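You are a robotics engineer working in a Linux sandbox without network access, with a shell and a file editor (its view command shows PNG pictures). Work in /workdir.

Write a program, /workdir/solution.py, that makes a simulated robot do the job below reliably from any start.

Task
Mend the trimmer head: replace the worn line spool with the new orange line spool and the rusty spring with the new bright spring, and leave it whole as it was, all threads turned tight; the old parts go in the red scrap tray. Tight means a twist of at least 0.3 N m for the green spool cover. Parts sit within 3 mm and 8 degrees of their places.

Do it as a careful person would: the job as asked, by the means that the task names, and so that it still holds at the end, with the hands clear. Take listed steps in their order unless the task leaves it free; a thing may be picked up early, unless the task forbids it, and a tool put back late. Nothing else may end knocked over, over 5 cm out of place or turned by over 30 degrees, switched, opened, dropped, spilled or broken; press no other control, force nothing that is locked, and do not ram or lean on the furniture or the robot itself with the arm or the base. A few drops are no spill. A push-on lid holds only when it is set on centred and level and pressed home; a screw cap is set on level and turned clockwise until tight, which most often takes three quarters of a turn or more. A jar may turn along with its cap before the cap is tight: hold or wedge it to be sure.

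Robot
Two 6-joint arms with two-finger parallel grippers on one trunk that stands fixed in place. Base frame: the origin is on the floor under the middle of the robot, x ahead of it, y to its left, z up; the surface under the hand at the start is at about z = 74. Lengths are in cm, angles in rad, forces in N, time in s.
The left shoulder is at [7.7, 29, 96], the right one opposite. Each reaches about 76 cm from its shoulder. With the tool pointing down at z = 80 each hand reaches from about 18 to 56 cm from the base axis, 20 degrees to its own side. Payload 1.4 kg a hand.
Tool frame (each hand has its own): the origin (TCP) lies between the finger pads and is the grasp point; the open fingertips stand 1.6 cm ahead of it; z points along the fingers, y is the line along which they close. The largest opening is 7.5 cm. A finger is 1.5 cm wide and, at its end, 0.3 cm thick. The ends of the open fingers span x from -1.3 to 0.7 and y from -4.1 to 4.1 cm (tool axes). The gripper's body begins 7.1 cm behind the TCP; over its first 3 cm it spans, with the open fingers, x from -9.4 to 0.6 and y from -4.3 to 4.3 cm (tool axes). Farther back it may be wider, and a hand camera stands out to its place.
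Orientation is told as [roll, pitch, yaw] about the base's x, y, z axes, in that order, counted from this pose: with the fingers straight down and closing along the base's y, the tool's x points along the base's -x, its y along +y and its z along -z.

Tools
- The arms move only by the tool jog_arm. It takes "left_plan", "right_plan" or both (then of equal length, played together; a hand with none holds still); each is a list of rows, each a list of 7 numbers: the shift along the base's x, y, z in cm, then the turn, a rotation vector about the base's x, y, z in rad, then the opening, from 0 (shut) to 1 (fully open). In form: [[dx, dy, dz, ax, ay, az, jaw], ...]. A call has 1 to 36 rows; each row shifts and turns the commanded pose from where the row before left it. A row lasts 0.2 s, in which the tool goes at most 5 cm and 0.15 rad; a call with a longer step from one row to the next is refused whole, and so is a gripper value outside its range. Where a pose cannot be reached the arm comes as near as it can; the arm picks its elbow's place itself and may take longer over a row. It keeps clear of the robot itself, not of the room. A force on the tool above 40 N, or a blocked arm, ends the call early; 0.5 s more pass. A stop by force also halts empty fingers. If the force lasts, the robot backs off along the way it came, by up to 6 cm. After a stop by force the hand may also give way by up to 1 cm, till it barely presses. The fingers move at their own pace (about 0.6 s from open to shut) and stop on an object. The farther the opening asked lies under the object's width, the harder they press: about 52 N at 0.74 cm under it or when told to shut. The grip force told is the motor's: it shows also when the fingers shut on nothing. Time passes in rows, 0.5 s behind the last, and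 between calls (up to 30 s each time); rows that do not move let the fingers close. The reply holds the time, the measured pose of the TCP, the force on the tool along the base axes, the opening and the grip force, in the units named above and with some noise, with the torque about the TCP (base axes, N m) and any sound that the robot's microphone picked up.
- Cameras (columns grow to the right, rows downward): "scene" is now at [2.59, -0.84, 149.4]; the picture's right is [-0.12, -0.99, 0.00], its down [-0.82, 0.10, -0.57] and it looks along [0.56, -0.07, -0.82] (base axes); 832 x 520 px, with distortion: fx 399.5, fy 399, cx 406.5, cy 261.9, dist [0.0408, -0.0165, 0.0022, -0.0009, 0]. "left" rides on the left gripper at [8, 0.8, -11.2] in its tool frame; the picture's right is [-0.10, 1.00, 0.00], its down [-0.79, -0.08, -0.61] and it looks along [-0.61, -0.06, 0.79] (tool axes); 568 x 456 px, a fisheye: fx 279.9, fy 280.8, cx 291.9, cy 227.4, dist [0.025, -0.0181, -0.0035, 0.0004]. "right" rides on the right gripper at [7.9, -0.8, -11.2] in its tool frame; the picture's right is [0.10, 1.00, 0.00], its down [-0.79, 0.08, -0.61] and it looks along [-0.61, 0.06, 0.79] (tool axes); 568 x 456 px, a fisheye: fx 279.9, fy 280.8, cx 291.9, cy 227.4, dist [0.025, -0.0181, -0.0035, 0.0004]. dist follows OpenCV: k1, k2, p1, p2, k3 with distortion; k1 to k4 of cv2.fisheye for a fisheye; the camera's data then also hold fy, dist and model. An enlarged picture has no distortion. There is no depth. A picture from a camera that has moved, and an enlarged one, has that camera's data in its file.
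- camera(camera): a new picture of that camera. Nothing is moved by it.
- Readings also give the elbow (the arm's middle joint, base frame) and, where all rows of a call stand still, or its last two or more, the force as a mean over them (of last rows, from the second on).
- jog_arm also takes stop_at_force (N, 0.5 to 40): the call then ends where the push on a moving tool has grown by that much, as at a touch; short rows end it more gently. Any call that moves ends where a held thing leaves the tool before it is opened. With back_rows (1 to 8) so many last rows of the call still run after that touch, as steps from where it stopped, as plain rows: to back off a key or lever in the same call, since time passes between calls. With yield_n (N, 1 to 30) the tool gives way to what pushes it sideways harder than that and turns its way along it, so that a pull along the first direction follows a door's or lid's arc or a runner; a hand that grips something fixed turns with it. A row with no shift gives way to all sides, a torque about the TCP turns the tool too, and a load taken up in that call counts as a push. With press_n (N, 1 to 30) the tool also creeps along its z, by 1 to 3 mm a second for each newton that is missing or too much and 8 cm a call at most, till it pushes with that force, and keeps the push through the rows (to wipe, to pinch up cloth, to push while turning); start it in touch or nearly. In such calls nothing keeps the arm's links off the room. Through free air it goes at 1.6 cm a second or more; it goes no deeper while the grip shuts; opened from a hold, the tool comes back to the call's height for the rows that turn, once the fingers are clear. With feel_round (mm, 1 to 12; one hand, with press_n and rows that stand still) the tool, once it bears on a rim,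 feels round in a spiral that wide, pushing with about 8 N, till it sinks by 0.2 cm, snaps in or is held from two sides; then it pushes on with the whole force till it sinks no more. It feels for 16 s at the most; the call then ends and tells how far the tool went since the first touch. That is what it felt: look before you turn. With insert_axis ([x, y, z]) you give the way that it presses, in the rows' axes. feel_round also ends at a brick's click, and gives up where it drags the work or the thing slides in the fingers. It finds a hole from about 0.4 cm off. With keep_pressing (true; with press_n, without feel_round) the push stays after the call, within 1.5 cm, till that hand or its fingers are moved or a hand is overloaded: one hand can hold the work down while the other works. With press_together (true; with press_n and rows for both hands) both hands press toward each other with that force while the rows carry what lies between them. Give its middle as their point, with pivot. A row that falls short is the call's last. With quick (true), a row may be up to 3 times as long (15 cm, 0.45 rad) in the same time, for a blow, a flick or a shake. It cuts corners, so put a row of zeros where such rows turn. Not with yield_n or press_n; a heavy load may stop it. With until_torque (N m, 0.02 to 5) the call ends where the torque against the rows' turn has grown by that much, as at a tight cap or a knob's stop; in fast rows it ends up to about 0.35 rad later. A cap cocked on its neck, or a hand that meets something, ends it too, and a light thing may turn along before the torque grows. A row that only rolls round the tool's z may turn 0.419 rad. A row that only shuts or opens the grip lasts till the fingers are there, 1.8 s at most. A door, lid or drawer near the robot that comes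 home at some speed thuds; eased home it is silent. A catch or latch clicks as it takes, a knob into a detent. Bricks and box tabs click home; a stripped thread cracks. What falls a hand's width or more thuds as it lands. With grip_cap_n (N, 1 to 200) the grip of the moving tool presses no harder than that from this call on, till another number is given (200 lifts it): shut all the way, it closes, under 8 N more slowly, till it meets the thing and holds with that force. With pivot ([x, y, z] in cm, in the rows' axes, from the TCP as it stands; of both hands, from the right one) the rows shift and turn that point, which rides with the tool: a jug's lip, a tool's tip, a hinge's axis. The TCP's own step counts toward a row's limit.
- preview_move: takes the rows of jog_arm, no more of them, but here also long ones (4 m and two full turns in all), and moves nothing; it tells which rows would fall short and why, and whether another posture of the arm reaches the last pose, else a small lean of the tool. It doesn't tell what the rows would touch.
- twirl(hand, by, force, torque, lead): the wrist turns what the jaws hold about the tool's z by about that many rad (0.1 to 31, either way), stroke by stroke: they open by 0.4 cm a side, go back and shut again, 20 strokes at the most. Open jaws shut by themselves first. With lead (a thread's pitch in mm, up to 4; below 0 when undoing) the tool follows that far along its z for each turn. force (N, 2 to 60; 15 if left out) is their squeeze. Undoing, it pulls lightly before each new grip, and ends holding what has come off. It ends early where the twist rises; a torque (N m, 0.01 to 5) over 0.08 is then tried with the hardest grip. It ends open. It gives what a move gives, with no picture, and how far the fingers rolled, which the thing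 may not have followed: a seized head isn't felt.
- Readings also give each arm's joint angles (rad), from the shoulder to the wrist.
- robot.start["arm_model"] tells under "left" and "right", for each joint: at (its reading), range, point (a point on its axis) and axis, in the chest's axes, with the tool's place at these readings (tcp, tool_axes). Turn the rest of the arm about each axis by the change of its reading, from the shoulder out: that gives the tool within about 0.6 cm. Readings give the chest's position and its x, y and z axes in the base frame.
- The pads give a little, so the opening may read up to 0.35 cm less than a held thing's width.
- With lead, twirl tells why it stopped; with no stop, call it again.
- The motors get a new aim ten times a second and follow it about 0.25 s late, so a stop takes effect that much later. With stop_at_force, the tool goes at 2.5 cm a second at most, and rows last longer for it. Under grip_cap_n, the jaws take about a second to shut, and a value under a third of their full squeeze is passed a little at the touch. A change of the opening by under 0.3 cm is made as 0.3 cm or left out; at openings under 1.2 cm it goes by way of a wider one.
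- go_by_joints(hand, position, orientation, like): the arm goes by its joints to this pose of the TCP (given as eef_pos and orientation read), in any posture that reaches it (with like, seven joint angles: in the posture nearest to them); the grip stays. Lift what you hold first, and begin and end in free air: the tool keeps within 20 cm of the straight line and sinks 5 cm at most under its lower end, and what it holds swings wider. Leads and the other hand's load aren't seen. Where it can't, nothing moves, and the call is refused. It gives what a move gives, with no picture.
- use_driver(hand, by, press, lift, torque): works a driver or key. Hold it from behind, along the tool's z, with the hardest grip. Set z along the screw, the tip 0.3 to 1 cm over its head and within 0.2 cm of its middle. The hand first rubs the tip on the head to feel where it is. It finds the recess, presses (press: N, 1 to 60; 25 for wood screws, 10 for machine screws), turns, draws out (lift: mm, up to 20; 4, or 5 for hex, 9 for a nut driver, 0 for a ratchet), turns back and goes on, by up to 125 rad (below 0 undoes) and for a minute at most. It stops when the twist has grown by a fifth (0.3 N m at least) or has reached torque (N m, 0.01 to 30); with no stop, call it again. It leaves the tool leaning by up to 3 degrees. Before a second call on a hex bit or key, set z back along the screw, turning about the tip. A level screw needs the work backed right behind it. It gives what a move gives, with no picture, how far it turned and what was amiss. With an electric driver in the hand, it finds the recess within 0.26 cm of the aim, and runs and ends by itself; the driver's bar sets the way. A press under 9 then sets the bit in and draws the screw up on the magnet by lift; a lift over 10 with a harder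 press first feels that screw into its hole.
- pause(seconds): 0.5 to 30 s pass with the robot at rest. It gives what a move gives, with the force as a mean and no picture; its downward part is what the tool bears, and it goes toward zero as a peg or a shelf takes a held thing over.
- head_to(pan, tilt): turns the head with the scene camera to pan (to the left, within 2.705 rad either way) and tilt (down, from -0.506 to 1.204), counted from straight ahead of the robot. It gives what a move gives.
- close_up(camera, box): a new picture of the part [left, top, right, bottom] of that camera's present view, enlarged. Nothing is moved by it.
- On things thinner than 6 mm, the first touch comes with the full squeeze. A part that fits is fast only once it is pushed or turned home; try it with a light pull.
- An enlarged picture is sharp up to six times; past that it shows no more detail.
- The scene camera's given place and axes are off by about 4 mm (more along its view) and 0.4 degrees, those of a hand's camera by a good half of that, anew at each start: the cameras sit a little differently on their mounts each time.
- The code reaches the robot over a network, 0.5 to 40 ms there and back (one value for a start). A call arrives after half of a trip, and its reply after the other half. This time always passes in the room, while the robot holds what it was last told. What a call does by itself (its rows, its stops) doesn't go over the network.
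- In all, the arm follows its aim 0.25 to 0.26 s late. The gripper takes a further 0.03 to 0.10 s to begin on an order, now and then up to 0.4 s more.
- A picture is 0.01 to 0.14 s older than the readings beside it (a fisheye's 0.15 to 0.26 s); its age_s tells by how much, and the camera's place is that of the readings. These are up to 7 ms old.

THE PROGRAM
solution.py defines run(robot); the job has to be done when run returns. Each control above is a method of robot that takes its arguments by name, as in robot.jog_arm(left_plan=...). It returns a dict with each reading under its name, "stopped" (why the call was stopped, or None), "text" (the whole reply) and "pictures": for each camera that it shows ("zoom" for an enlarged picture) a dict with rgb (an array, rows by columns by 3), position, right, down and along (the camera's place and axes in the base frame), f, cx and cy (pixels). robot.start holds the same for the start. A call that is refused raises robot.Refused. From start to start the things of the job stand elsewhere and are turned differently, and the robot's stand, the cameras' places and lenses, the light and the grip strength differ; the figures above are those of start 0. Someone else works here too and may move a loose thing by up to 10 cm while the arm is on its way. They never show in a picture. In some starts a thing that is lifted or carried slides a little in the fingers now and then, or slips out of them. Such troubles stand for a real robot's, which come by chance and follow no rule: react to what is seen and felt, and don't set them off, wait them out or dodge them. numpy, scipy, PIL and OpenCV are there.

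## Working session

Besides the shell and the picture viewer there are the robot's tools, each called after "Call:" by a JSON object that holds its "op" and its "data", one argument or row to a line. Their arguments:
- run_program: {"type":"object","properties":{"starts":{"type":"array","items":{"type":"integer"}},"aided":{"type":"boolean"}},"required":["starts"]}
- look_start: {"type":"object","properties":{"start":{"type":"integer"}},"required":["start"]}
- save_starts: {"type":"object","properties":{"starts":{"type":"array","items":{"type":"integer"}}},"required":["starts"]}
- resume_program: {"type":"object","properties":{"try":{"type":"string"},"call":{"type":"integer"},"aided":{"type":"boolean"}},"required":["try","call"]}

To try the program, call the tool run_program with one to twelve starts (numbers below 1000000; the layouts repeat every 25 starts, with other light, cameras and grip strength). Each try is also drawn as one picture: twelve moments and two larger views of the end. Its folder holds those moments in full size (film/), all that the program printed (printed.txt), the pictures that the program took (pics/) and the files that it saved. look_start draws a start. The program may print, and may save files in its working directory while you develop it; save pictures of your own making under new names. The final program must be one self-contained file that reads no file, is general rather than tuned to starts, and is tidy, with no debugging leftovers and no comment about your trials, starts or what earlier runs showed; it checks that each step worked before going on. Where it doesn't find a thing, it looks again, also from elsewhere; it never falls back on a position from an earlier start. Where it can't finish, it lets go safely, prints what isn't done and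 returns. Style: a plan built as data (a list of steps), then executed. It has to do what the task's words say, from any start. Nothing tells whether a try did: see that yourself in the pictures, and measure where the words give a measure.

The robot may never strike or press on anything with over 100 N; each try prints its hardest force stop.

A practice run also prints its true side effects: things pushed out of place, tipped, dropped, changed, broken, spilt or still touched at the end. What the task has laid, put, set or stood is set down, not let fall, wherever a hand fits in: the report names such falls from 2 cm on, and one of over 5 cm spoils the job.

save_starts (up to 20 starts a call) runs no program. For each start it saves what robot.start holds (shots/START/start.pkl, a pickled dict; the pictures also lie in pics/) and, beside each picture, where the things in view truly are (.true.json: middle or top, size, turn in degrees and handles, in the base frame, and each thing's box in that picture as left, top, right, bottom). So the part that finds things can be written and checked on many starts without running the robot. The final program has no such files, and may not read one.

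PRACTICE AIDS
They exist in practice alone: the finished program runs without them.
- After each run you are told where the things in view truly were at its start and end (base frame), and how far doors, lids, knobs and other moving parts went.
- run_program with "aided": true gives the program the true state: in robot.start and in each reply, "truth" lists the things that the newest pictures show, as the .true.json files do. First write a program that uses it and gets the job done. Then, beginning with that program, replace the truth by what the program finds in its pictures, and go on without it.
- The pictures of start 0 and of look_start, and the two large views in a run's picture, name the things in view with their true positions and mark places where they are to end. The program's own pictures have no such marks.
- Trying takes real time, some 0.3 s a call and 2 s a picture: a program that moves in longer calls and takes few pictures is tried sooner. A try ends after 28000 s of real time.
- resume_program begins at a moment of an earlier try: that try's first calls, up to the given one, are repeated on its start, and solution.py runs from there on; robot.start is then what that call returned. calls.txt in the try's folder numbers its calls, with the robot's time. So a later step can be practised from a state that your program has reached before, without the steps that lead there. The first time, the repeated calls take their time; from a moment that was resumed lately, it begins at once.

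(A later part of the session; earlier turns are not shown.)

Call:
{"op": "run_program", "data": {
  "starts": [0],
  "aided": true
}}

```text
start 0: the program ran to its end; ended at 6 s after 12 calls; force stops 0; side effects: none; picture: runs/004_start0/film.png
truly, at the start (base frame, cm): bright spring middle [48.6, 27.4, 75.4], turned 79.0 degrees; orange line spool middle [62.1, 15.1, 76.9], turned 174.0 degrees; green spool cover middle [51.0, 3.0, 80.2], turned -90.0 degrees; worn line spool middle [51.0, 3.0, 80.1], turned -90.0 degrees; trimmer scrap top [54.5, -35.0, 74.4], turned -90.0 degrees; red scrap tray middle [54.5, -35.0, 75.5], turned -90.0 degrees
truly, at the end (base frame, cm): bright spring middle [48.6, 27.4, 75.4], turned 79.0 degrees; orange line spool middle [62.1, 15.1, 76.9], turned 174.0 degrees; green spool cover middle [51.0, 3.0, 80.2], turned -90.0 degrees; worn line spool middle [51.0, 3.0, 80.1], turned -90.0 degrees; trimmer scrap top [54.5, -35.0, 74.4], turned -90.0 degrees; red scrap tray middle [54.5, -35.0, 75.5], turned -90.0 degrees
, 0.0], [0.0, 0.0, 1.0]]
head pan, tilt: [-0.117, 0.967]
dict_keys(['stopped', 'text', 't', 'left_eef_pos', 'left_orientation', 'left_contact_force', 'left_torque', 'left_width', 'left_finger_force', 'left_joint angles', 'left_elbow', 'right_eef_pos', 'right_orientation', 'right_contact_force', 'right_torque', 'right_width', 'right_finger_force', 'right_joint angles', 'right_elbow', "left joints allow a turn about the tool's z of", "right joints allow a turn about the tool's z of", 'chest position', 'chest axes', 'head pan, tilt', 'truth', 'pictures']) dict_keys([])
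taken
{'bright spring': {'name': 'bright spring', 'centre': [48.6, 27.4, 75.4], 'size': [1.9, 1.9, 2.8], 'yaw': 79.0, 'tilt': 0, 'foot_top_z': [74.0, 76.8]}, 'orange line spool': {'name': 'orange line spool', 'centre': [62.1, 15.1, 76.9], 'size': [7.0, 7.0, 5.8], 'yaw': 174.0, 'tilt': 0, 'foot_top_z': [74.0, 79.8]}, 'green spool cover': {'name': 'green spool cover', 'centre': [51.0, 3.0, 80.2], 'size': [8.9, 8.9, 3.2], 'yaw': -90.0, 'tilt': 0, 'foot_top_z': [78.6, 81.8]}, 'worn line spool': {'name': 'worn line spool', 'centre': [51.0, 3.0, 80.1], 'size': [7.0, 7.0, 5.8], 'yaw': -90.0, 'tilt': 0, 'foot_top_z': [77.2, 83.1]}, 'trimmer scrap': {'name': 'trimmer scrap', 'top': [54.5, -35.0, 74.4], 'size': [19.4, 14.4], 'yaw': -90.0}, 'red scrap tray': {'name': 'red scrap tray', 'centre': [54.5, -35.0, 75.5], 'size': [20.0, 15.0, 3.0], 'yaw': -90.0, 'tilt': 0, 'foot_top_z': [74.0, 77.0]}}
z_leaf {'position': array([  2.59,  -0.84, 149.4 ]), 'right': array([-0.1161, -0.9932,  0.    ]), 'down': array([-0.8178,  0.0956, -0.5675]), 'along': array([ 0.5637, -0.0659, -0.8234]), 'f': 1301.3, 'cx': 574.8, 'cy': 602.6, 'age_s': 0.048} (518, 832, 3)
z_head {'position': array([  2.59,  -0.84, 149.4 ]), 'right': array([-0.1161, -0.9932,  0.    ]), 'down': array([-0.8178,  0.0956, -0.5675]), 'along': array([ 0.5637, -0.0659, -0.8234]), 'f': 3449.6, 'cx': 799.1, 'cy': 232.5, 'age_s': 0.028} (518, 832, 3)
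z_spool {'position': array([  2.59,  -0.84, 149.4 ]), 'right': array([-0.1161, -0.9932,  0.    ]), 'down': array([-0.8178,  0.0956, -0.5675]), 'along': array([ 0.5637, -0.0659, -0.8234]), 'f': 4141.8, 'cx': 1443.0, 'cy': 538.5, 'age_s': 0.038} (518, 832, 3)
z_spring {'position': array([  2.59,  -0.84, 149.4 ]), 'right': array([-0.1161, -0.9932,  0.    ]), 'down': array([-0.8178,  0.0956, -0.5675]), 'along': array([ 0.5637, -0.0659, -0.8234]), 'f': 5181.4, 'cx': 2441.7, 'cy': -165.9, 'age_s': 0.048} (518, 832, 3)
```

```bash
cd /workdir && ls runs/004_start0 runs/004_start0/*/ && head -c 3500 runs/004_start0/printed.txt | tail -c 2400; cat runs/004_start0/calls.txt | cut -c1-200; cat > mont.py <<'EOF'
import sys
from PIL import Image
def mont(files,out,cols=2,w=None):
    ims=[Image.open(f).convert('RGB') if isinstance(f,str) else Image.fromarray(f) for f in files]
    if w: ims=[i.resize((w,int(i.height*w/i.width)),Image.LANCZOS) for i in ims]
    W=max(i.width for i in ims);H=max(i.height for i in ims)
    rows=(len(ims)+cols-1)//cols
    M=Image.new('RGB',(W*cols,H*rows))
    for k,i in enumerate(ims): M.paste(i,((k%cols)*W,(k//cols)*H))
    M.save(out)
if __name__=='__main__':
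    mont(sys.argv[3:],'/workdir/pics/m.png',int(sys.argv[1]),int(sys.argv[2]) or None)
EOF
python3 mont.py 2 0 runs/004_start0/z_{leaf,head,spool,spring}.png
```

```text
runs/004_start0:
calls.txt
film
film.png
pics
printed.txt
solution.py
z_head.png
z_l0.png
z_l1.png
z_l2.png
z_l3.png
z_l4.png
z_l5.png
z_leaf.png
z_spool.png
z_spring.png

runs/004_start0/film/:
00_0s.png
01_0s.png
02_0s.png
03_3s.png
04_3s.png
05_3s.png
06_3s.png
07_3s.png
08_3s.png
09_6s.png
10_6s.png
11_6s.png

runs/004_start0/pics/:
000_left.json
000_left.png
000_right.json
000_right.png
000_scene.json
000_scene.png
002_scene.json
002_scene.png
003_zoom.json
003_zoom.png
004_zoom.json
004_zoom.png
005_zoom.json
005_zoom.png
006_zoom.json
006_zoom.png
007_zoom.json
007_zoom.png
008_zoom.json
008_zoom.png
009_zoom.json
009_zoom.png
010_zoom.json
010_zoom.png
011_zoom.json
011_zoom.png
012_zoom.json
012_zoom.png
7.79, 99.86]
right_orientation: [-0.002, 0.007, -0.014]
right_contact_force: [-4.0, 4.3, -4.9]
right_torque: [-0.08, -0.03, -0.08]
right_width: 7.49
right_finger_force: 0.0
right_joint angles: [-0.719, -0.003, 0.0, 1.758, 1.393, 1.576, -0.707]
right_elbow: [7.4, -31.18, 122.4]
left joints allow a turn about the tool's z of: [1.222, -2.967]
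right joints allow a turn about the tool's z of: [2.967, -1.222]
chest position: [0.01, -0.01, 96.0]
chest axes: [[1.0, 0.0, 0.0], [0.0, 1.0, 0.0], [0.0, 0.0, 1.0]]
head pan, tilt: [-0.117, 0.967]
dict_keys(['stopped', 'text', 't', 'left_eef_pos', 'left_orientation', 'left_contact_force', 'left_torque', 'left_width', 'left_finger_force', 'left_joint angles', 'left_elbow', 'right_eef_pos', 'right_orientation', 'right_contact_force', 'right_torque', 'right_width', 'right_finger_force', 'right_joint angles', 'right_elbow', "left joints allow a turn about the tool's z of", "right joints allow a turn about the tool's z of", 'chest position', 'chest axes', 'head pan, tilt', 'truth', 'pictures']) dict_keys([])
taken
{'bright spring': {'name': 'bright spring', 'centre': [48.6, 27.4, 75.4], 'size': [1.9, 1.9, 2.8], 'yaw': 79.0, 'tilt': 0, 'foot_top_z': [74.0, 76.8]}, 'orange line spool': {'name': 'orange line spool', 'centre': [62.1, 15.1, 76.9], 'size': [7.0, 7.0, 5.8], 'yaw': 174.0, 'tilt': 0, 'foot_top_z': [74.0, 79.8]}, 'green spool cover': {'name': 'green spool cover', 'centre': [51.0, 3.0, 80.2], 'size': [8.9, 8.9, 3.2], 'yaw': -90.0, 'tilt': 0, 'foot_top_z': [78.6, 81.8]}, 'worn line spool': {'name': 'worn line spool', 'centre': [51.0, 3.0, 80.1], 'size': [7.0, 7.0, 5.8], 'yaw': -90.0, 'tilt': 0, 'foot_top_z': [77.2, 83.1]}, 'trimmer scrap': {'name': 'trimmer scrap', 'top': [54.5, -35.0, 74.4], 'size': [19.4, 14.4], 'yaw': -90.0}, 'red scrap tray': {'name': 'red scrap tray', 'centre': [54.5, -35.0, 75.5], 'size': [20.0, 15.0, 3.0], 'yaw': -90.0, 'tilt': 0, 'foot_top_z': [74.0, 77.0]}}
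z_leaf {'position': array([  2.59,  -0.84, 149.4 ]), 'right': array([-0.1161, -0.9932,  0.    ]), 'down': array([-0.8178,  0.0956, -0.5675]), 'along': array([ 0.5637, -0.0659, -0.8234]), 'f': 1301.3, 'cx': 574.8, 'cy': 602.6, 'age_s': 0.048} (518, 832, 3)
z_head {'position': array([  2.59,  -0.84, 149.4 ]), 'right': array([-0.1161, -0.9932,  0.    ]), 'down': array([-0.8178,  0.0956, -0.5675]), 'along': array([ 0.5637, -0.0659, -0.8234]), 'f': 1 3.4 s jog_arm
2 3.4 s camera
3 3.4 s close_up
4 3.7 s close_up
5 4.0 s close_up
6 4.3 s close_up
7 4.6 s close_up
8 4.9 s close_up
9 5.1 s close_up
10 5.4 s close_up
11 5.7 s close_up
12 6.0 s close_up
```

View /workdir/pics/m.png

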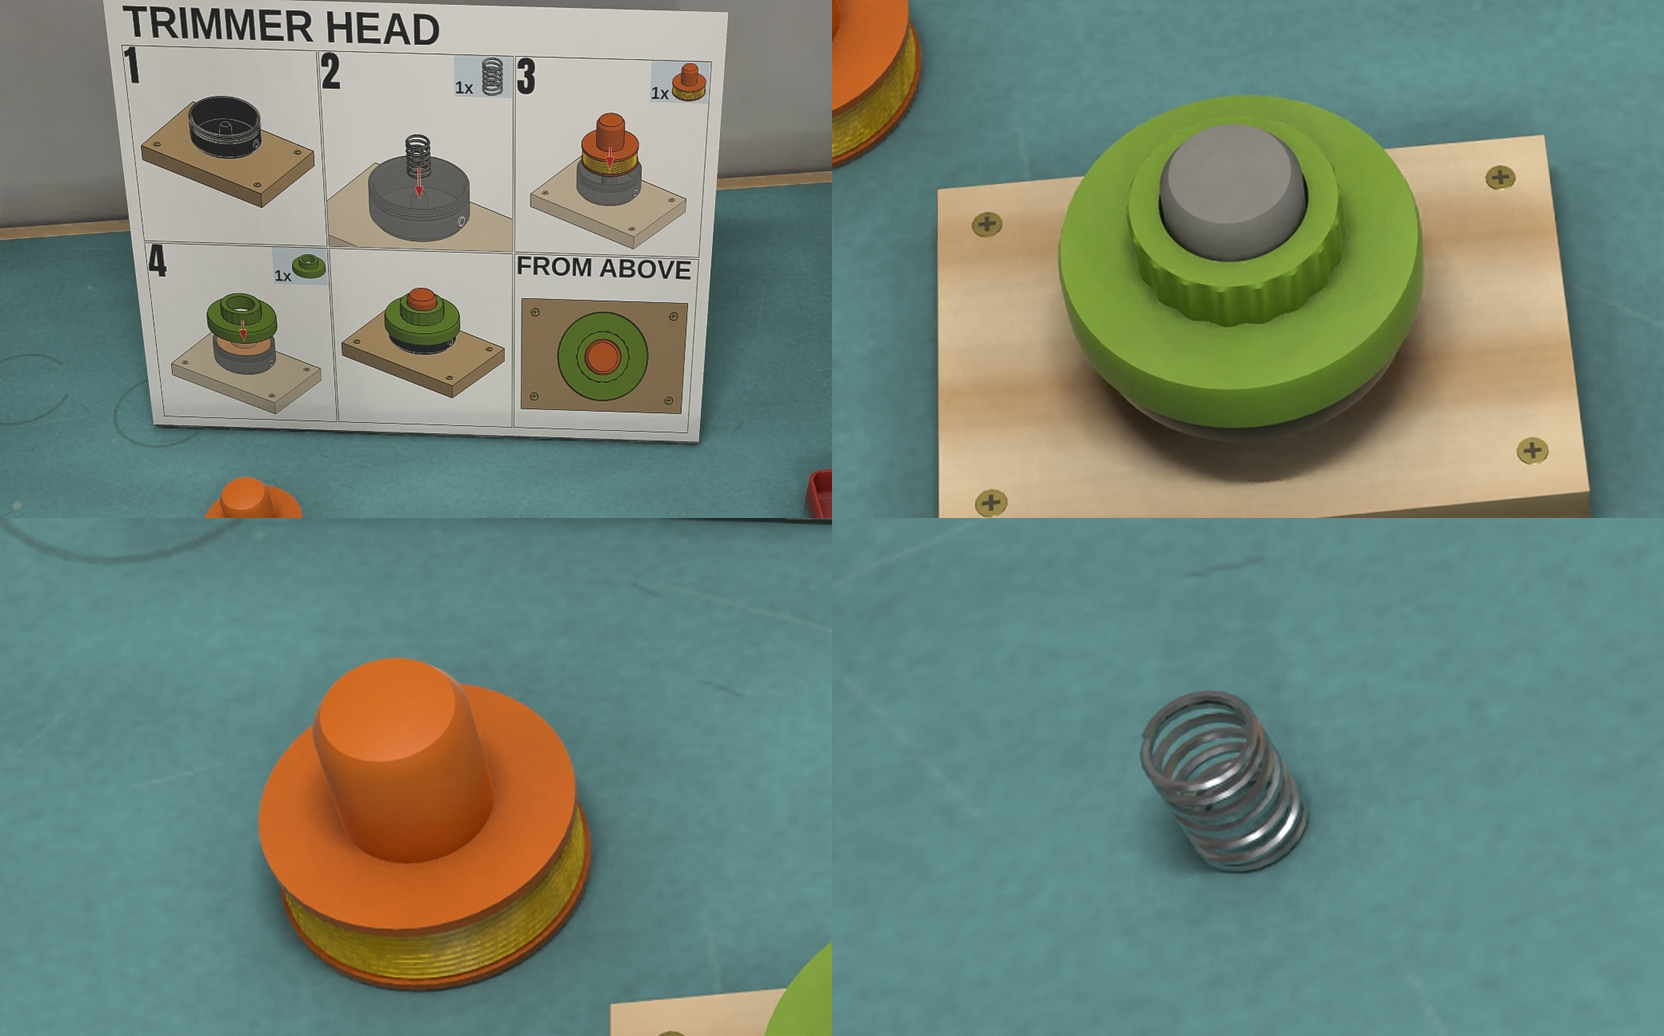

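```bash
cd /workdir && python3 mont.py 3 520 runs/004_start0/z_l{0,1,2,3,4,5}.png
```

```text
(no output)
```

View /workdir/pics/m.png

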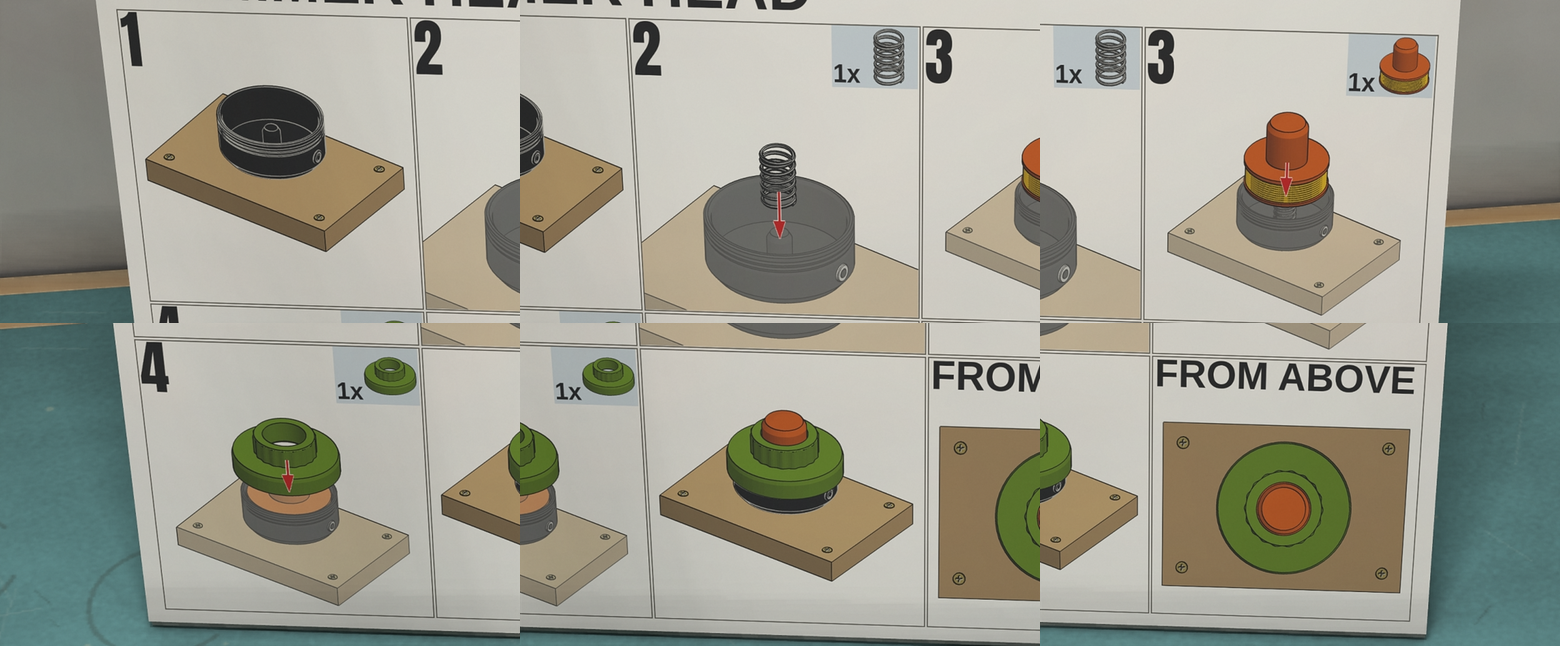

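```bash
mkdir -p /workdir/dev && cd /workdir/dev && cat > kin.py <<'EOF'
import numpy as np, cv2, pickle
from scipy.spatial.transform import Rotation as Rot
DOWN = np.diag([-1.0, 1.0, -1.0])
def rotvec(v): return Rot.from_rotvec(v).as_matrix()
def logrot(R): return Rot.from_matrix(R).as_rotvec()
def tool_axes(yaw, lean): return rotvec([0,0,yaw]) @ rotvec([0,-lean,0]) @ DOWN
def read_pose(r, hand):
    return np.array(r[hand+'_eef_pos'],float), Rot.from_euler('xyz', r[hand+'_orientation']).as_matrix() @ DOWN
class Chain:
    def __init__(s, m, chest):
        k=[0,1,3,4,5,6]
        s.at=np.array(m['at'])[k]; s.range=np.array(m['range'])[k]
        s.point=np.array(m['point'])[k]+chest; s.axis=np.array(m['axis'])[k]
        s.axis/=np.linalg.norm(s.axis,axis=1)[:,None]
        s.tcp=np.array(m['tcp'])+chest; s.R=Rot.from_matrix(np.array(m['tool_axes']).T).as_matrix()
    def fk(s,q):
        R=np.eye(3); t=np.zeros(3); ax=[]; pt=[]
        for a,p,d in zip(s.axis,s.point,q-s.at):
            ax.append(R@a); pt.append(R@p+t)
            Rj=cv2.Rodrigues(a*d)[0]
            t=t+R@(p-Rj@p); R=R@Rj
        P=R@s.tcp+t; ax=np.array(ax); pt=np.array(pt)
        J=np.vstack([np.cross(ax,P-pt).T, ax.T])
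        return P,R@s.R,J,pt
    def ik(s,P,R,q=None):
        if q is None:
            q=np.array([0,0.9,1.8,0.6,1.57,0.]); 
            d=P-s.point[0]; q[0]=np.arctan2(d[1],d[0])*s.axis[0][2]
        W=np.array([1,1,1,20,20,20.])
        for i in range(60):
            p,r,J,_=s.fk(q)
            e=np.r_[P-p,cv2.Rodrigues(R@r.T)[0].ravel()]*W
            if np.linalg.norm(e)<0.01: break
            J=J*W[:,None]
            dq=np.linalg.solve(J.T@J+np.eye(6)*1.0,J.T@e)
            q=np.clip(q+dq*min(1,0.4/np.abs(dq).max()),s.range[:,0],s.range[:,1])
        return q,np.linalg.norm(e)
EOF
cat > reach.py <<'EOF'
from kin import *
d=pickle.load(open('../shots/0/start.pkl','rb'))
C={h:Chain(d['arm_model'][h],np.array(d['chest position'])) for h in ('left','right')}
for h,y in [('left',13),('left',3),('left',-7),('left',-12),('left',-17),('right',13),('right',3),('right',-7),('right',-17)]:
    P=np.array([51,y,81.]); b=C[h].point[0]; az=np.arctan2(y-b[1],51-b[0])
    print(h,y,'dist',np.hypot(*(P-b)[:2]).round(1))
    for lean in (0,10,15,20,25,30,35,40,45,50):
        s=''
        for dy in range(-120,121,15):
            q,e=C[h].ik(P,tool_axes(az+np.radians(dy),np.radians(lean)))
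            s+=' %4.2f'%q[2] if e<0.05 else '    .'
        if s.replace('.','').strip(): print('  %2d'%lean,s)
EOF
python3 reach.py
```

```text
left 13 dist 48.1
   0  1.27 1.18 1.08 0.97 0.85 0.73 0.61 0.52 0.48 0.51 0.61 0.73 0.85 0.97 1.08 1.18 1.27
  10     . 1.09 1.09 1.09 1.08 1.08 1.08 1.08 1.08 1.08 1.08 1.08 1.08 1.09 1.09 1.09    .
  15     . 1.04 1.09 1.13 1.18 1.21 1.24 1.25 1.26 1.25 1.24 1.21 1.18 1.13 1.09 1.04    .
  20     . 0.97 1.08 1.18 1.26 1.33 1.38 1.41 1.42 1.41 1.38 1.33 1.26 1.18 1.08 0.97    .
  25     . 0.89 1.06 1.21 1.34 1.43 1.50 1.54 1.56 1.54 1.50 1.43 1.33 1.21 1.06 0.89    .
  30     . 0.79 1.04 1.24 1.40 1.53 1.62 1.67 1.69 1.67 1.62 1.53 1.40 1.24 1.04 0.79    .
  35     . 0.66 1.01 1.27 1.47 1.62 1.72 1.78 1.80 1.78 1.72 1.62 1.47 1.26 1.01 0.66    .
  40     .    . 0.97 1.28 1.52 1.70 1.82 1.89 1.91 1.89 1.82 1.70 1.52 1.28 0.97    .    .
  45     .    . 0.92 1.30 1.57 1.78 1.91 1.99 2.01 1.99 1.91 1.78 1.57 1.30 0.92    .    .
  50     .    . 0.85 1.30 1.62 1.85 1.99 2.08 2.11 2.08 1.99 1.85 1.62 1.30 0.85    .    .
left 3 dist 52.5
   0  0.85 0.69 0.41    .    .    .    .    .    .    .    .    .    .    . 0.41 0.69 0.85
  10     . 0.47 0.45 0.44 0.43 0.42 0.40 0.39 0.39 0.39 0.40 0.42 0.43 0.44 0.45 0.46    .
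  15     .    . 0.45 0.59 0.68 0.75 0.80 0.82 0.83 0.82 0.80 0.75 0.68 0.59 0.44    .    .
  20     .    . 0.41 0.69 0.84 0.95 1.02 1.06 1.07 1.06 1.01 0.94 0.84 0.68 0.41    .    .
  25     .    . 0.32 0.76 0.96 1.09 1.19 1.24 1.25 1.24 1.18 1.09 0.96 0.75 0.31    .    .
  30     .    .    . 0.81 1.06 1.22 1.33 1.39 1.41 1.39 1.33 1.22 1.06 0.81    .    .    .
  35     .    .    . 0.85 1.14 1.33 1.46 1.53 1.55 1.53 1.46 1.33 1.14 0.85    .    .    .
  40     .    .    . 0.89 1.22 1.43 1.57 1.65 1.68 1.65 1.57 1.43 1.22 0.89    .    .    .
  45     .    .    . 0.91 1.29 1.52 1.67 1.76 1.79 1.76 1.67 1.52 1.29 0.91    .    .    .
  50     .    .    . 0.93 1.35 1.61 1.77 1.86 1.89 1.86 1.77 1.61 1.35 0.93    .    .    .
left -7 dist 58.2
  25     .    .    .    .    .    . 0.24 0.55 0.60 0.55 0.24    .    .    .    .    .    .
  30     .    .    .    .    . 0.50 0.77 0.88 0.92 0.88 0.77 0.50    .    .    .    .    .
  35     .    .    .    .    . 0.78 0.99 1.10 1.13 1.10 0.99 0.78    .    .    .    .    .
  40     .    .    .    . 0.51 0.96 1.16 1.26 1.30 1.26 1.16 0.96 0.51    .    .    .    .
  45     .    .    .    . 0.70 1.09 1.30 1.40 1.44 1.40 1.30 1.09 0.70    .    .    .    .
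  50     .    .    .    . 0.83 1.21 1.41 1.52 1.56 1.52 1.41 1.21 0.83    .    .    .    .
left -12 dist 61.5
  35     .    .    .    .    .    . 0.47 0.71 0.76 0.71 0.47    .    .    .    .    .    .
  40     .    .    .    .    . 0.33 0.81 0.96 1.01 0.96 0.81 0.33    .    .    .    .    .
  45     .    .    .    .    . 0.71 1.01 1.15 1.19 1.15 1.01 0.71    .    .    .    .    .
  50     .    .    .    .    . 0.90 1.16 1.29 1.33 1.29 1.16 0.90    .    .    .    .    .
left -17 dist 65.1
  40     .    .    .    .    .    .    .    . 0.45    .    .    .    .    .    .    .    .
  45     .    .    .    .    .    . 0.46 0.76 0.83 0.76 0.46    .    .    .    .    .    .
  50     .    .    .    .    .    . 0.79 0.98 1.03 0.98 0.79    .    .    .    .    .    .
right 13 dist 62.2
  35     .    .    .    .    .    .    . 0.57 0.65 0.57    .    .    .    .    .    .    .
  40     .    .    .    .    .    . 0.71 0.88 0.93 0.88 0.71    .    .    .    .    .    .
  45     .    .    .    .    . 0.58 0.94 1.08 1.13 1.08 0.94 0.58    .    .    .    .    .
  50     .    .    .    .    . 0.81 1.10 1.24 1.28 1.24 1.10 0.81    .    .    .    .    .
right 3 dist 55.8
  20     .    .    .    .    .    . 0.53 0.63 0.65 0.63 0.53    .    .    .    .    .    .
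  25     .    .    .    . 0.30 0.70 0.85 0.93 0.95 0.93 0.85 0.70 0.30    .    .    .    .
  30     .    .    .    . 0.63 0.90 1.05 1.13 1.16 1.13 1.05 0.90 0.63    .    .    .    .
  35     .    .    .    . 0.79 1.06 1.21 1.30 1.33 1.30 1.21 1.06 0.79    .    .    .    .
  40     .    .    .    . 0.91 1.19 1.35 1.44 1.47 1.44 1.35 1.19 0.91    .    .    .    .
  45     .    .    .    . 1.00 1.30 1.47 1.56 1.59 1.56 1.47 1.30 1.00    .    .    .    .
  50     .    .    .    . 1.09 1.39 1.57 1.67 1.70 1.67 1.57 1.39 1.09    .    .    .    .
right -7 dist 50.5
   0  1.06 0.95 0.81 0.63 0.24    .    .    .    .    .    .    . 0.24 0.63 0.81 0.95 1.06
  10     . 0.83 0.82 0.82 0.82 0.81 0.81 0.80 0.80 0.80 0.81 0.81 0.82 0.82 0.82 0.83    .
  15     . 0.75 0.82 0.89 0.94 0.99 1.02 1.04 1.05 1.04 1.02 0.99 0.94 0.89 0.82 0.75    .
  20     . 0.64 0.81 0.94 1.05 1.13 1.19 1.22 1.24 1.22 1.19 1.13 1.05 0.94 0.81 0.64    .
  25     .    . 0.79 0.99 1.14 1.26 1.34 1.38 1.40 1.38 1.34 1.26 1.14 0.99 0.79    .    .
  30     .    . 0.76 1.03 1.22 1.37 1.46 1.52 1.54 1.52 1.46 1.37 1.22 1.03 0.76    .    .
  35     .    . 0.71 1.06 1.30 1.47 1.58 1.65 1.67 1.65 1.58 1.47 1.30 1.06 0.71    .    .
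  40     .    . 0.65 1.08 1.36 1.56 1.69 1.76 1.79 1.76 1.69 1.56 1.36 1.08 0.65    .    .
  45     .    . 0.55 1.10 1.42 1.64 1.78 1.86 1.89 1.86 1.78 1.64 1.42 1.10 0.55    .    .
  50     .    .    . 1.11 1.48 1.72 1.87 1.96 1.99 1.96 1.87 1.72 1.48 1.11    .    .    .
right -17 dist 46.8
   0  1.36 1.28 1.19 1.09 0.99 0.90 0.81 0.76 0.74 0.76 0.81 0.90 0.99 1.09 1.19 1.28 1.36
  10     . 1.20 1.20 1.20 1.19 1.19 1.19 1.19 1.19 1.19 1.19 1.19 1.19 1.20 1.20 1.20    .
  15     . 1.15 1.20 1.24 1.28 1.31 1.33 1.35 1.35 1.35 1.33 1.31 1.28 1.24 1.20 1.15    .
  20     . 1.09 1.19 1.28 1.35 1.42 1.46 1.49 1.50 1.49 1.46 1.42 1.35 1.28 1.19 1.09    .
  25     . 1.03 1.17 1.31 1.42 1.51 1.58 1.62 1.63 1.62 1.58 1.51 1.42 1.31 1.17 1.03    .
  30     . 0.95 1.15 1.34 1.49 1.61 1.69 1.74 1.76 1.74 1.69 1.61 1.49 1.34 1.15 0.95    .
  35     . 0.85 1.13 1.36 1.54 1.69 1.79 1.85 1.87 1.85 1.79 1.69 1.54 1.36 1.13 0.85    .
  40     .    . 1.09 1.37 1.60 1.77 1.89 1.96 1.98 1.96 1.89 1.77 1.60 1.37 1.09    .    .
  45     .    . 1.05 1.38 1.65 1.84 1.97 2.05 2.08 2.05 1.97 1.84 1.65 1.38 1.05    .    .
  50     .    . 0.99 1.39 1.69 1.91 2.06 2.14 2.17 2.14 2.06 1.91 1.69 1.39 0.99    .    .
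```

```bash
cd /workdir/dev && cat > base.py <<'EOF'
from PIL import Image
np.set_printoptions(precision=2,suppress=True,linewidth=200)
def project(pic,P):
    d=np.atleast_2d(P)-pic['position']
    x,y,z=d@pic['right'],d@pic['down'],d@pic['along']
    if pic.get('model')=='fisheye':
        r=np.hypot(x,y)+1e-9; t=np.arctan2(r,z); k=pic['dist']
        s=t*(1+k[0]*t**2+k[1]*t**4+k[2]*t**6+k[3]*t**8)/r
        a,b=x*s,y*s
    else:
        a,b=x/z,y/z
        if 'dist' in pic:
            k1,k2,p1,p2,k3=pic['dist']; r2=a*a+b*b; s=1+k1*r2+k2*r2**2+k3*r2**3
            a,b=a*s+2*p1*a*b+p2*(r2+2*a*a), b*s+p1*(r2+2*b*b)+2*p2*a*b
    return np.c_[pic['f']*a+pic['cx'],pic.get('fy',pic['f'])*b+pic['cy']]
class Rig:
    def __init__(s,robot):
        s.robot=robot; s.last=robot.start; s.log=[]
        s.cmd={h:read_pose(s.last,h) for h in('left','right')}
        s.jaw={h:(1.0 if s.last[h+'_finger_force']<2 else 0.0) for h in('left','right')}
    def rows(s,h,P,R,step=3.0,turn=0.12,jaw=None):
        p,r=s.cmd[h]; d=np.asarray(P,float)-p; w=logrot(R@r.T)
        n=int(max(1,np.ceil(np.linalg.norm(d)/step),np.ceil(np.linalg.norm(w)/turn)))
        if jaw is not None: s.jaw[h]=jaw
        return [[*map(float,d/n),*map(float,w/n),s.jaw[h]]]*n
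    def jog(s,h,rows,**kw):
        r=s.robot.jog_arm(**{h+'_plan':rows},**kw); s.last=r
        return r
    def move(s,h,P,R=None,step=3.0,turn=0.12,jaw=None,tag='',**kw):
        if R is None: R=s.cmd[h][1]
        rows=s.rows(h,P,R,step,turn,jaw)
        for i in range(0,len(rows),36):
            r=s.jog(h,rows[i:i+36],**kw)
        s.cmd[h]=(np.array(P,float),R); s.show(h,tag)
        return r
    def show(s,h,tag=''):
        r=s.last; p,R=read_pose(r,h)
        print(tag,'t%.1f'%r['t'],h[0],'p',p,'dp',p-s.cmd[h][0],'dR',np.degrees(logrot(R@s.cmd[h][1].T)),'F',r[h+'_contact_force'],'T',r[h+'_torque'],'w',r[h+'_width'],r[h+'_finger_force'],r['stopped'] or '',{k:v for k,v in r.items() if 'sound' in k or 'hear' in k} or '')
    def shot(s,cam,name,P=None,rad=None):
        if P is None:
            r=s.robot.camera(camera=cam); pic=r['pictures'][cam]; s.__dict__.setdefault('pic',{})[cam]=pic
        else:
            b=s.pic[cam]; u=project(b,P)[0]; hh=b['f']*rad/np.linalg.norm(P-b['position']); H,W=b['rgb'].shape[:2]
            box=[int(max(0,u[0]-hh*W/H)),int(max(0,u[1]-hh)),int(min(W,u[0]+hh*W/H)),int(min(H,u[1]+hh))]
            r=s.robot.close_up(camera=cam,box=box); pic=r['pictures']['zoom']
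        pickle.dump(dict(pic=pic,cam=cam,truth=r.get('truth'),state={k:v for k,v in s.last.items() if k not in('pictures','text')}),open(name+'.pkl','wb'))
        Image.fromarray(pic['rgb']).save(name+'.png')
        return pic
    def truth(s,tag='',names=None):
        r=s.robot.camera(camera='scene'); T={t['name']:t for t in r['truth']}
        for n,t in T.items():
            if 'centre' in t and (names is None or any(k in n for k in names)): print('   TRUTH',tag,n,t['centre'],'yaw',t['yaw'],'tilt',t['tilt'],t['foot_top_z'])
        return T
EOF
cat > e1.py <<'EOF'
def run(robot):
    g=Rig(robot)
    H=np.array([51,3,81.]); az=np.arctan2(-27,45); L=np.radians(20)
    g.move('right',[25,-40,100],tool_axes(-0.4,0))
    g.move('left',H+[-4,2,9],tool_axes(az,L))
    print(g.last['text'])
    g.move('left',H+[0,0,6])
    for i in range(3): g.move('left',g.cmd['left'][0],tag='still')
    for i in range(6): g.move('left',g.cmd['left'][0]+[0,0.1,0],tag='y+')
    for i in range(6): g.move('left',g.cmd['left'][0]+[0,-0.2,0],tag='y-')
    for i in range(6): g.move('left',g.cmd['left'][0]+[0,0,0.2],tag='z+')
    g.shot('scene','s0')
    for i,(dy,dz,l) in enumerate([(0,6,20),(60,6,20),(-60,6,20),(0,10,20),(0,6,35)]):
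        g.move('left',H+[0,0,dz],tool_axes(az+np.radians(dy),np.radians(l)),tag='pose')
        g.shot('left',f'h{i}')
        g.shot('left',f'hz{i}',H-[0,0,2],7)
        g.shot('scene',f'sz{i}',H+[0,0,2],10)
EOF
cat > mk.sh <<'EOF'
#!/bin/bash
cd /workdir/dev; cat "$@" > ../solution.py
EOF
chmod +x mk.sh; ./mk.sh kin.py base.py e1.py
```

```text
(no output)
```

Call:
{"op": "run_program", "data": {
  "starts": [0],
  "aided": true
}}

```text
start 0: the program ran to its end; ended at 35 s after 45 calls; force stops 0; side effects: none; picture: runs/005_start0/film.png
truly, at the start (base frame, cm): bright spring middle [48.6, 27.4, 75.4], turned 79.0 degrees; orange line spool middle [62.1, 15.1, 76.9], turned 174.0 degrees; green spool cover middle [51.0, 3.0, 80.2], turned -90.0 degrees; worn line spool middle [51.0, 3.0, 80.1], turned -90.0 degrees; trimmer scrap top [54.5, -35.0, 74.4], turned -90.0 degrees; red scrap tray middle [54.5, -35.0, 75.5], turned -90.0 degrees
truly, at the end (base frame, cm): bright spring middle [48.6, 27.4, 75.4], turned 79.0 degrees; orange line spool middle [62.1, 15.1, 76.9], turned 174.0 degrees; green spool cover middle [51.0, 3.0, 80.2], turned -90.0 degrees; worn line spool middle [51.0, 3.0, 80.1], turned -90.0 degrees; trimmer scrap top [54.5, -35.0, 74.4], turned -90.0 degrees; leaflet middle [80.5, 1.1, 87.3], turned -99.0 degrees; red scrap tray middle [54.5, -35.0, 75.5], turned -90.0 degrees
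14 -0.39  0.66] dR [-0.35 -1.32  0.34] F [-5.6, 2.2, -0.6] T [0.03, -0.09, 0.1] w 7.49 0.1  
y+ t12.1 l p [51.19  3.17 87.67] dp [ 0.19 -0.43  0.67] dR [-0.35 -1.32  0.34] F [-0.8, -0.4, 0.3] T [0.02, -0.04, 0.12] w 7.49 0.0  
y- t12.8 l p [51.19  3.17 87.66] dp [ 0.19 -0.23  0.66] dR [-0.35 -1.32  0.34] F [-5.7, 2.9, -0.3] T [-0.01, -0.1, 0.11] w 7.49 0.2  
y- t13.5 l p [51.19  3.15 87.66] dp [ 0.19 -0.05  0.66] dR [-0.35 -1.32  0.34] F [-9.4, 5.2, -1.9] T [0.0, -0.13, 0.1] w 7.49 0.0  
y- t14.2 l p [51.14  3.09 87.64] dp [0.14 0.09 0.64] dR [-0.35 -1.32  0.22] F [-12.3, 7.6, -1.6] T [-0.04, -0.11, 0.02] w 7.49 0.0  
y- t15.0 l p [51.27  2.87 87.9 ] dp [0.27 0.07 0.9 ] dR [-0.5  -1.57  0.11] F [-12.8, 8.2, -2.1] T [-0.03, -0.1, -0.01] w 7.49 0.1  
y- t15.7 l p [51.28  2.79 87.91] dp [0.28 0.19 0.91] dR [-0.44 -1.47 -0.01] F [-13.2, 8.5, -2.7] T [-0.03, -0.09, 0.0] w 7.49 0.0  
y- t16.4 l p [51.29  2.75 87.89] dp [0.29 0.35 0.89] dR [-0.44 -1.47 -0.01] F [-14.0, 8.7, -2.6] T [-0.01, -0.11, -0.03] w 7.49 0.0  
z+ t17.1 l p [51.37  2.7  88.12] dp [0.37 0.3  0.92] dR [-0.5  -1.56 -0.01] F [-13.4, 9.3, -2.2] T [0.0, -0.13, -0.05] w 7.49 0.2  
z+ t18.0 l p [51.35  2.71 88.29] dp [0.35 0.31 0.89] dR [-0.44 -1.47 -0.01] F [-13.9, 8.5, -1.9] T [-0.04, -0.13, -0.02] w 7.49 0.0  
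z+ t18.7 l p [51.29  2.75 88.28] dp [0.29 0.35 0.68] dR [-0.36 -1.32 -0.01] F [-11.1, 8.0, -2.0] T [-0.01, -0.13, -0.05] w 7.49 0.0  
z+ t19.4 l p [51.26  2.76 88.38] dp [0.26 0.36 0.58] dR [-0.3  -1.22 -0.01] F [-12.9, 9.3, -2.1] T [-0.02, -0.11, -0.03] w 7.49 0.0  
z+ t20.2 l p [51.18  2.79 88.45] dp [0.18 0.39 0.45] dR [-0.21 -1.07 -0.01] F [-11.7, 8.3, -3.6] T [-0.02, -0.12, -0.02] w 7.49 0.1  
z+ t20.9 l p [51.28  2.7  88.91] dp [0.28 0.3  0.71] dR [-0.36 -1.32 -0.01] F [-12.2, 8.1, -2.9] T [-0.01, -0.08, -0.04] w 7.49 0.0  
pose t21.9 l p [50.68  3.21 87.51] dp [-0.32  0.21  0.51] dR [0.56 0.2  0.1 ] F [3.0, -2.1, 2.5] T [0.1, 0.07, 0.05] w 7.49 0.1  
pose t25.1 l p [51.25  3.2  87.92] dp [0.25 0.2  0.92] dR [-1.32 -0.72 -0.88] F [-13.8, 10.8, -3.6] T [-0.1, -0.03, -0.1] w 7.49 0.2  
pose t29.9 l p [51.22  2.66 87.82] dp [ 0.22 -0.34  0.82] dR [-0.23 -1.61  1.94] F [-14.2, 6.6, -2.5] T [0.03, -0.14, 0.04] w 7.49 0.0  
pose t32.9 l p [50.73  3.51 89.05] dp [-0.27  0.51 -1.95] dR [ 0.96  2.24 -2.28] F [11.8, -6.3, 0.1] T [0.02, 0.12, -0.1] w 7.49 0.0  
pose t34.6 l p [49.72  4.04 84.75] dp [-1.28  1.04 -2.25] dR [ 2.8   4.99 -0.67] F [9.6, -4.7, -1.1] T [0.01, 0.13, -0.07] w 7.49 0.0
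```

```bash
cd /workdir && head -34 runs/005_start0/printed.txt | cut -c1-220; python3 mont.py 3 0 runs/005_start0/{h0,hz0,h3,h1,hz1,h4}.png; cp pics/m.png pics/m2.png; python3 mont.py 3 520 runs/005_start0/{sz0,sz1,sz2}.png
```

```text
 t2.5 r p [ 24.77 -39.78  99.72] dp [-0.23  0.22 -0.28] dR [-0.41  0.06 -1.26] F [-5.4, 2.9, -4.3] T [-0.02, -0.07, -0.06] w 7.49 0.1  
 t4.7 l p [46.39  5.46 90.28] dp [-0.61  0.46  0.28] dR [0.61 0.71 1.  ] F [-6.6, 4.4, -0.8] T [0.1, 0.06, 0.11] w 7.49 0.2  
t: 4.7
left_eef_pos: [46.39, 5.46, 90.28]
left_orientation: [0.003, -0.333, -0.524]
left_contact_force: [-6.6, 4.4, -0.8]
left_torque: [0.1, 0.06, 0.11]
left_width: 7.49
left_finger_force: 0.2
left_joint angles: [0.548, 0.672, 0.0, 1.229, 0.909, 1.581, 0.023]
left_elbow: [21.68, 20.4, 116.68]
right_eef_pos: [24.73, -39.91, 99.72]
right_orientation: [-0.007, 0.0, -0.408]
right_contact_force: [-4.3, 3.9, -3.9]
right_torque: [-0.11, -0.03, -0.08]
right_width: 7.49
right_finger_force: 0.1
right_joint angles: [-0.469, -0.063, 0.0, 1.817, 1.386, 1.578, -0.061]
right_elbow: [6.31, -30.2, 122.31]
left joints allow a turn about the tool's z of: [2.094, -2.094]
chest position: [0.01, -0.01, 96.0]
chest axes: [[1.0, 0.0, 0.0], [0.0, 1.0, 0.0], [0.0, 0.0, 1.0]]
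head pan, tilt: [-0.117, 0.967]
 t5.6 l p [50.9   2.81 87.33] dp [-0.1  -0.19  0.33] dR [-0.49 -1.24  0.33] F [-11.6, 6.5, -3.4] T [0.05, -0.1, 0.11] w 7.49 0.0  
still t6.3 l p [50.9   2.84 87.53] dp [-0.1  -0.16  0.53] dR [-0.37 -1.04  0.33] F [-12.8, 6.2, -2.2] T [-0.04, -0.09, 0.11] w 7.49 0.1  
still t7.0 l p [50.9   2.84 87.53] dp [-0.1  -0.16  0.53] dR [-0.37 -1.04  0.33] F [-13.0, 6.1, -2.6] T [-0.02, -0.1, 0.07] w 7.49 0.1  
still t7.8 l p [50.91  2.84 87.53] dp [-0.09 -0.16  0.53] dR [-0.37 -1.04  0.33] F [-12.2, 5.5, -0.7] T [-0.04, -0.09, 0.09] w 7.49 0.1  
y+ t8.5 l p [50.92  2.85 87.54] dp [-0.08 -0.25  0.54] dR [-0.37 -1.04  0.33] F [-12.5, 6.1, -2.6] T [-0.01, -0.08, 0.07] w 7.49 0.0  
y+ t9.2 l p [50.99  2.88 87.63] dp [-0.01 -0.32  0.63] dR [-0.44 -1.27  0.3 ] F [-11.8, 5.2, -1.8] T [-0.02, -0.1, 0.09] w 7.49 0.0  
y+ t9.9 l p [51.    2.9  87.64] dp [ 0.   -0.4   0.64] dR [-0.44 -1.27  0.3 ] F [-6.5, 3.4, -0.9] T [-0.01, -0.07, 0.08] w 7.49 0.1  
y+ t10.6 l p [51.11  3.06 87.66] dp [ 0.11 -0.34  0.66] dR [-0.44 -1.27  0.3 ] F [-3.1, 0.9, 0.0] T [0.0, -0.07, 0.09] w 7.49 0.1  
y+ t11.4 l p [51.14  3.11 87.66] dp [ 0.14 -0.39  0.66] dR [-0.35 -1.32  0.34] F [-5.6, 2.2, -0.6] T [0.03, -0.09, 0.1] w 7.49 0.1  
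y+ t12.1 l p [51.19  3.17 87.67] dp [ 0.19 -0.43  0.67] dR [-0.35 -1.32  0.34] F [-0.8, -0.4, 0.3] T [0.02, -0.04, 0.12] w 7.49 0.0  
y- t12.8 l p [51.19  3.17 87.66] dp [ 0.19 -0.23  0.66] dR [-0.35 -1.32  0.34] F [-5.7, 2.9, -0.3] T [-0.01, -0.1, 0.11] w 7.49 0.2  
```

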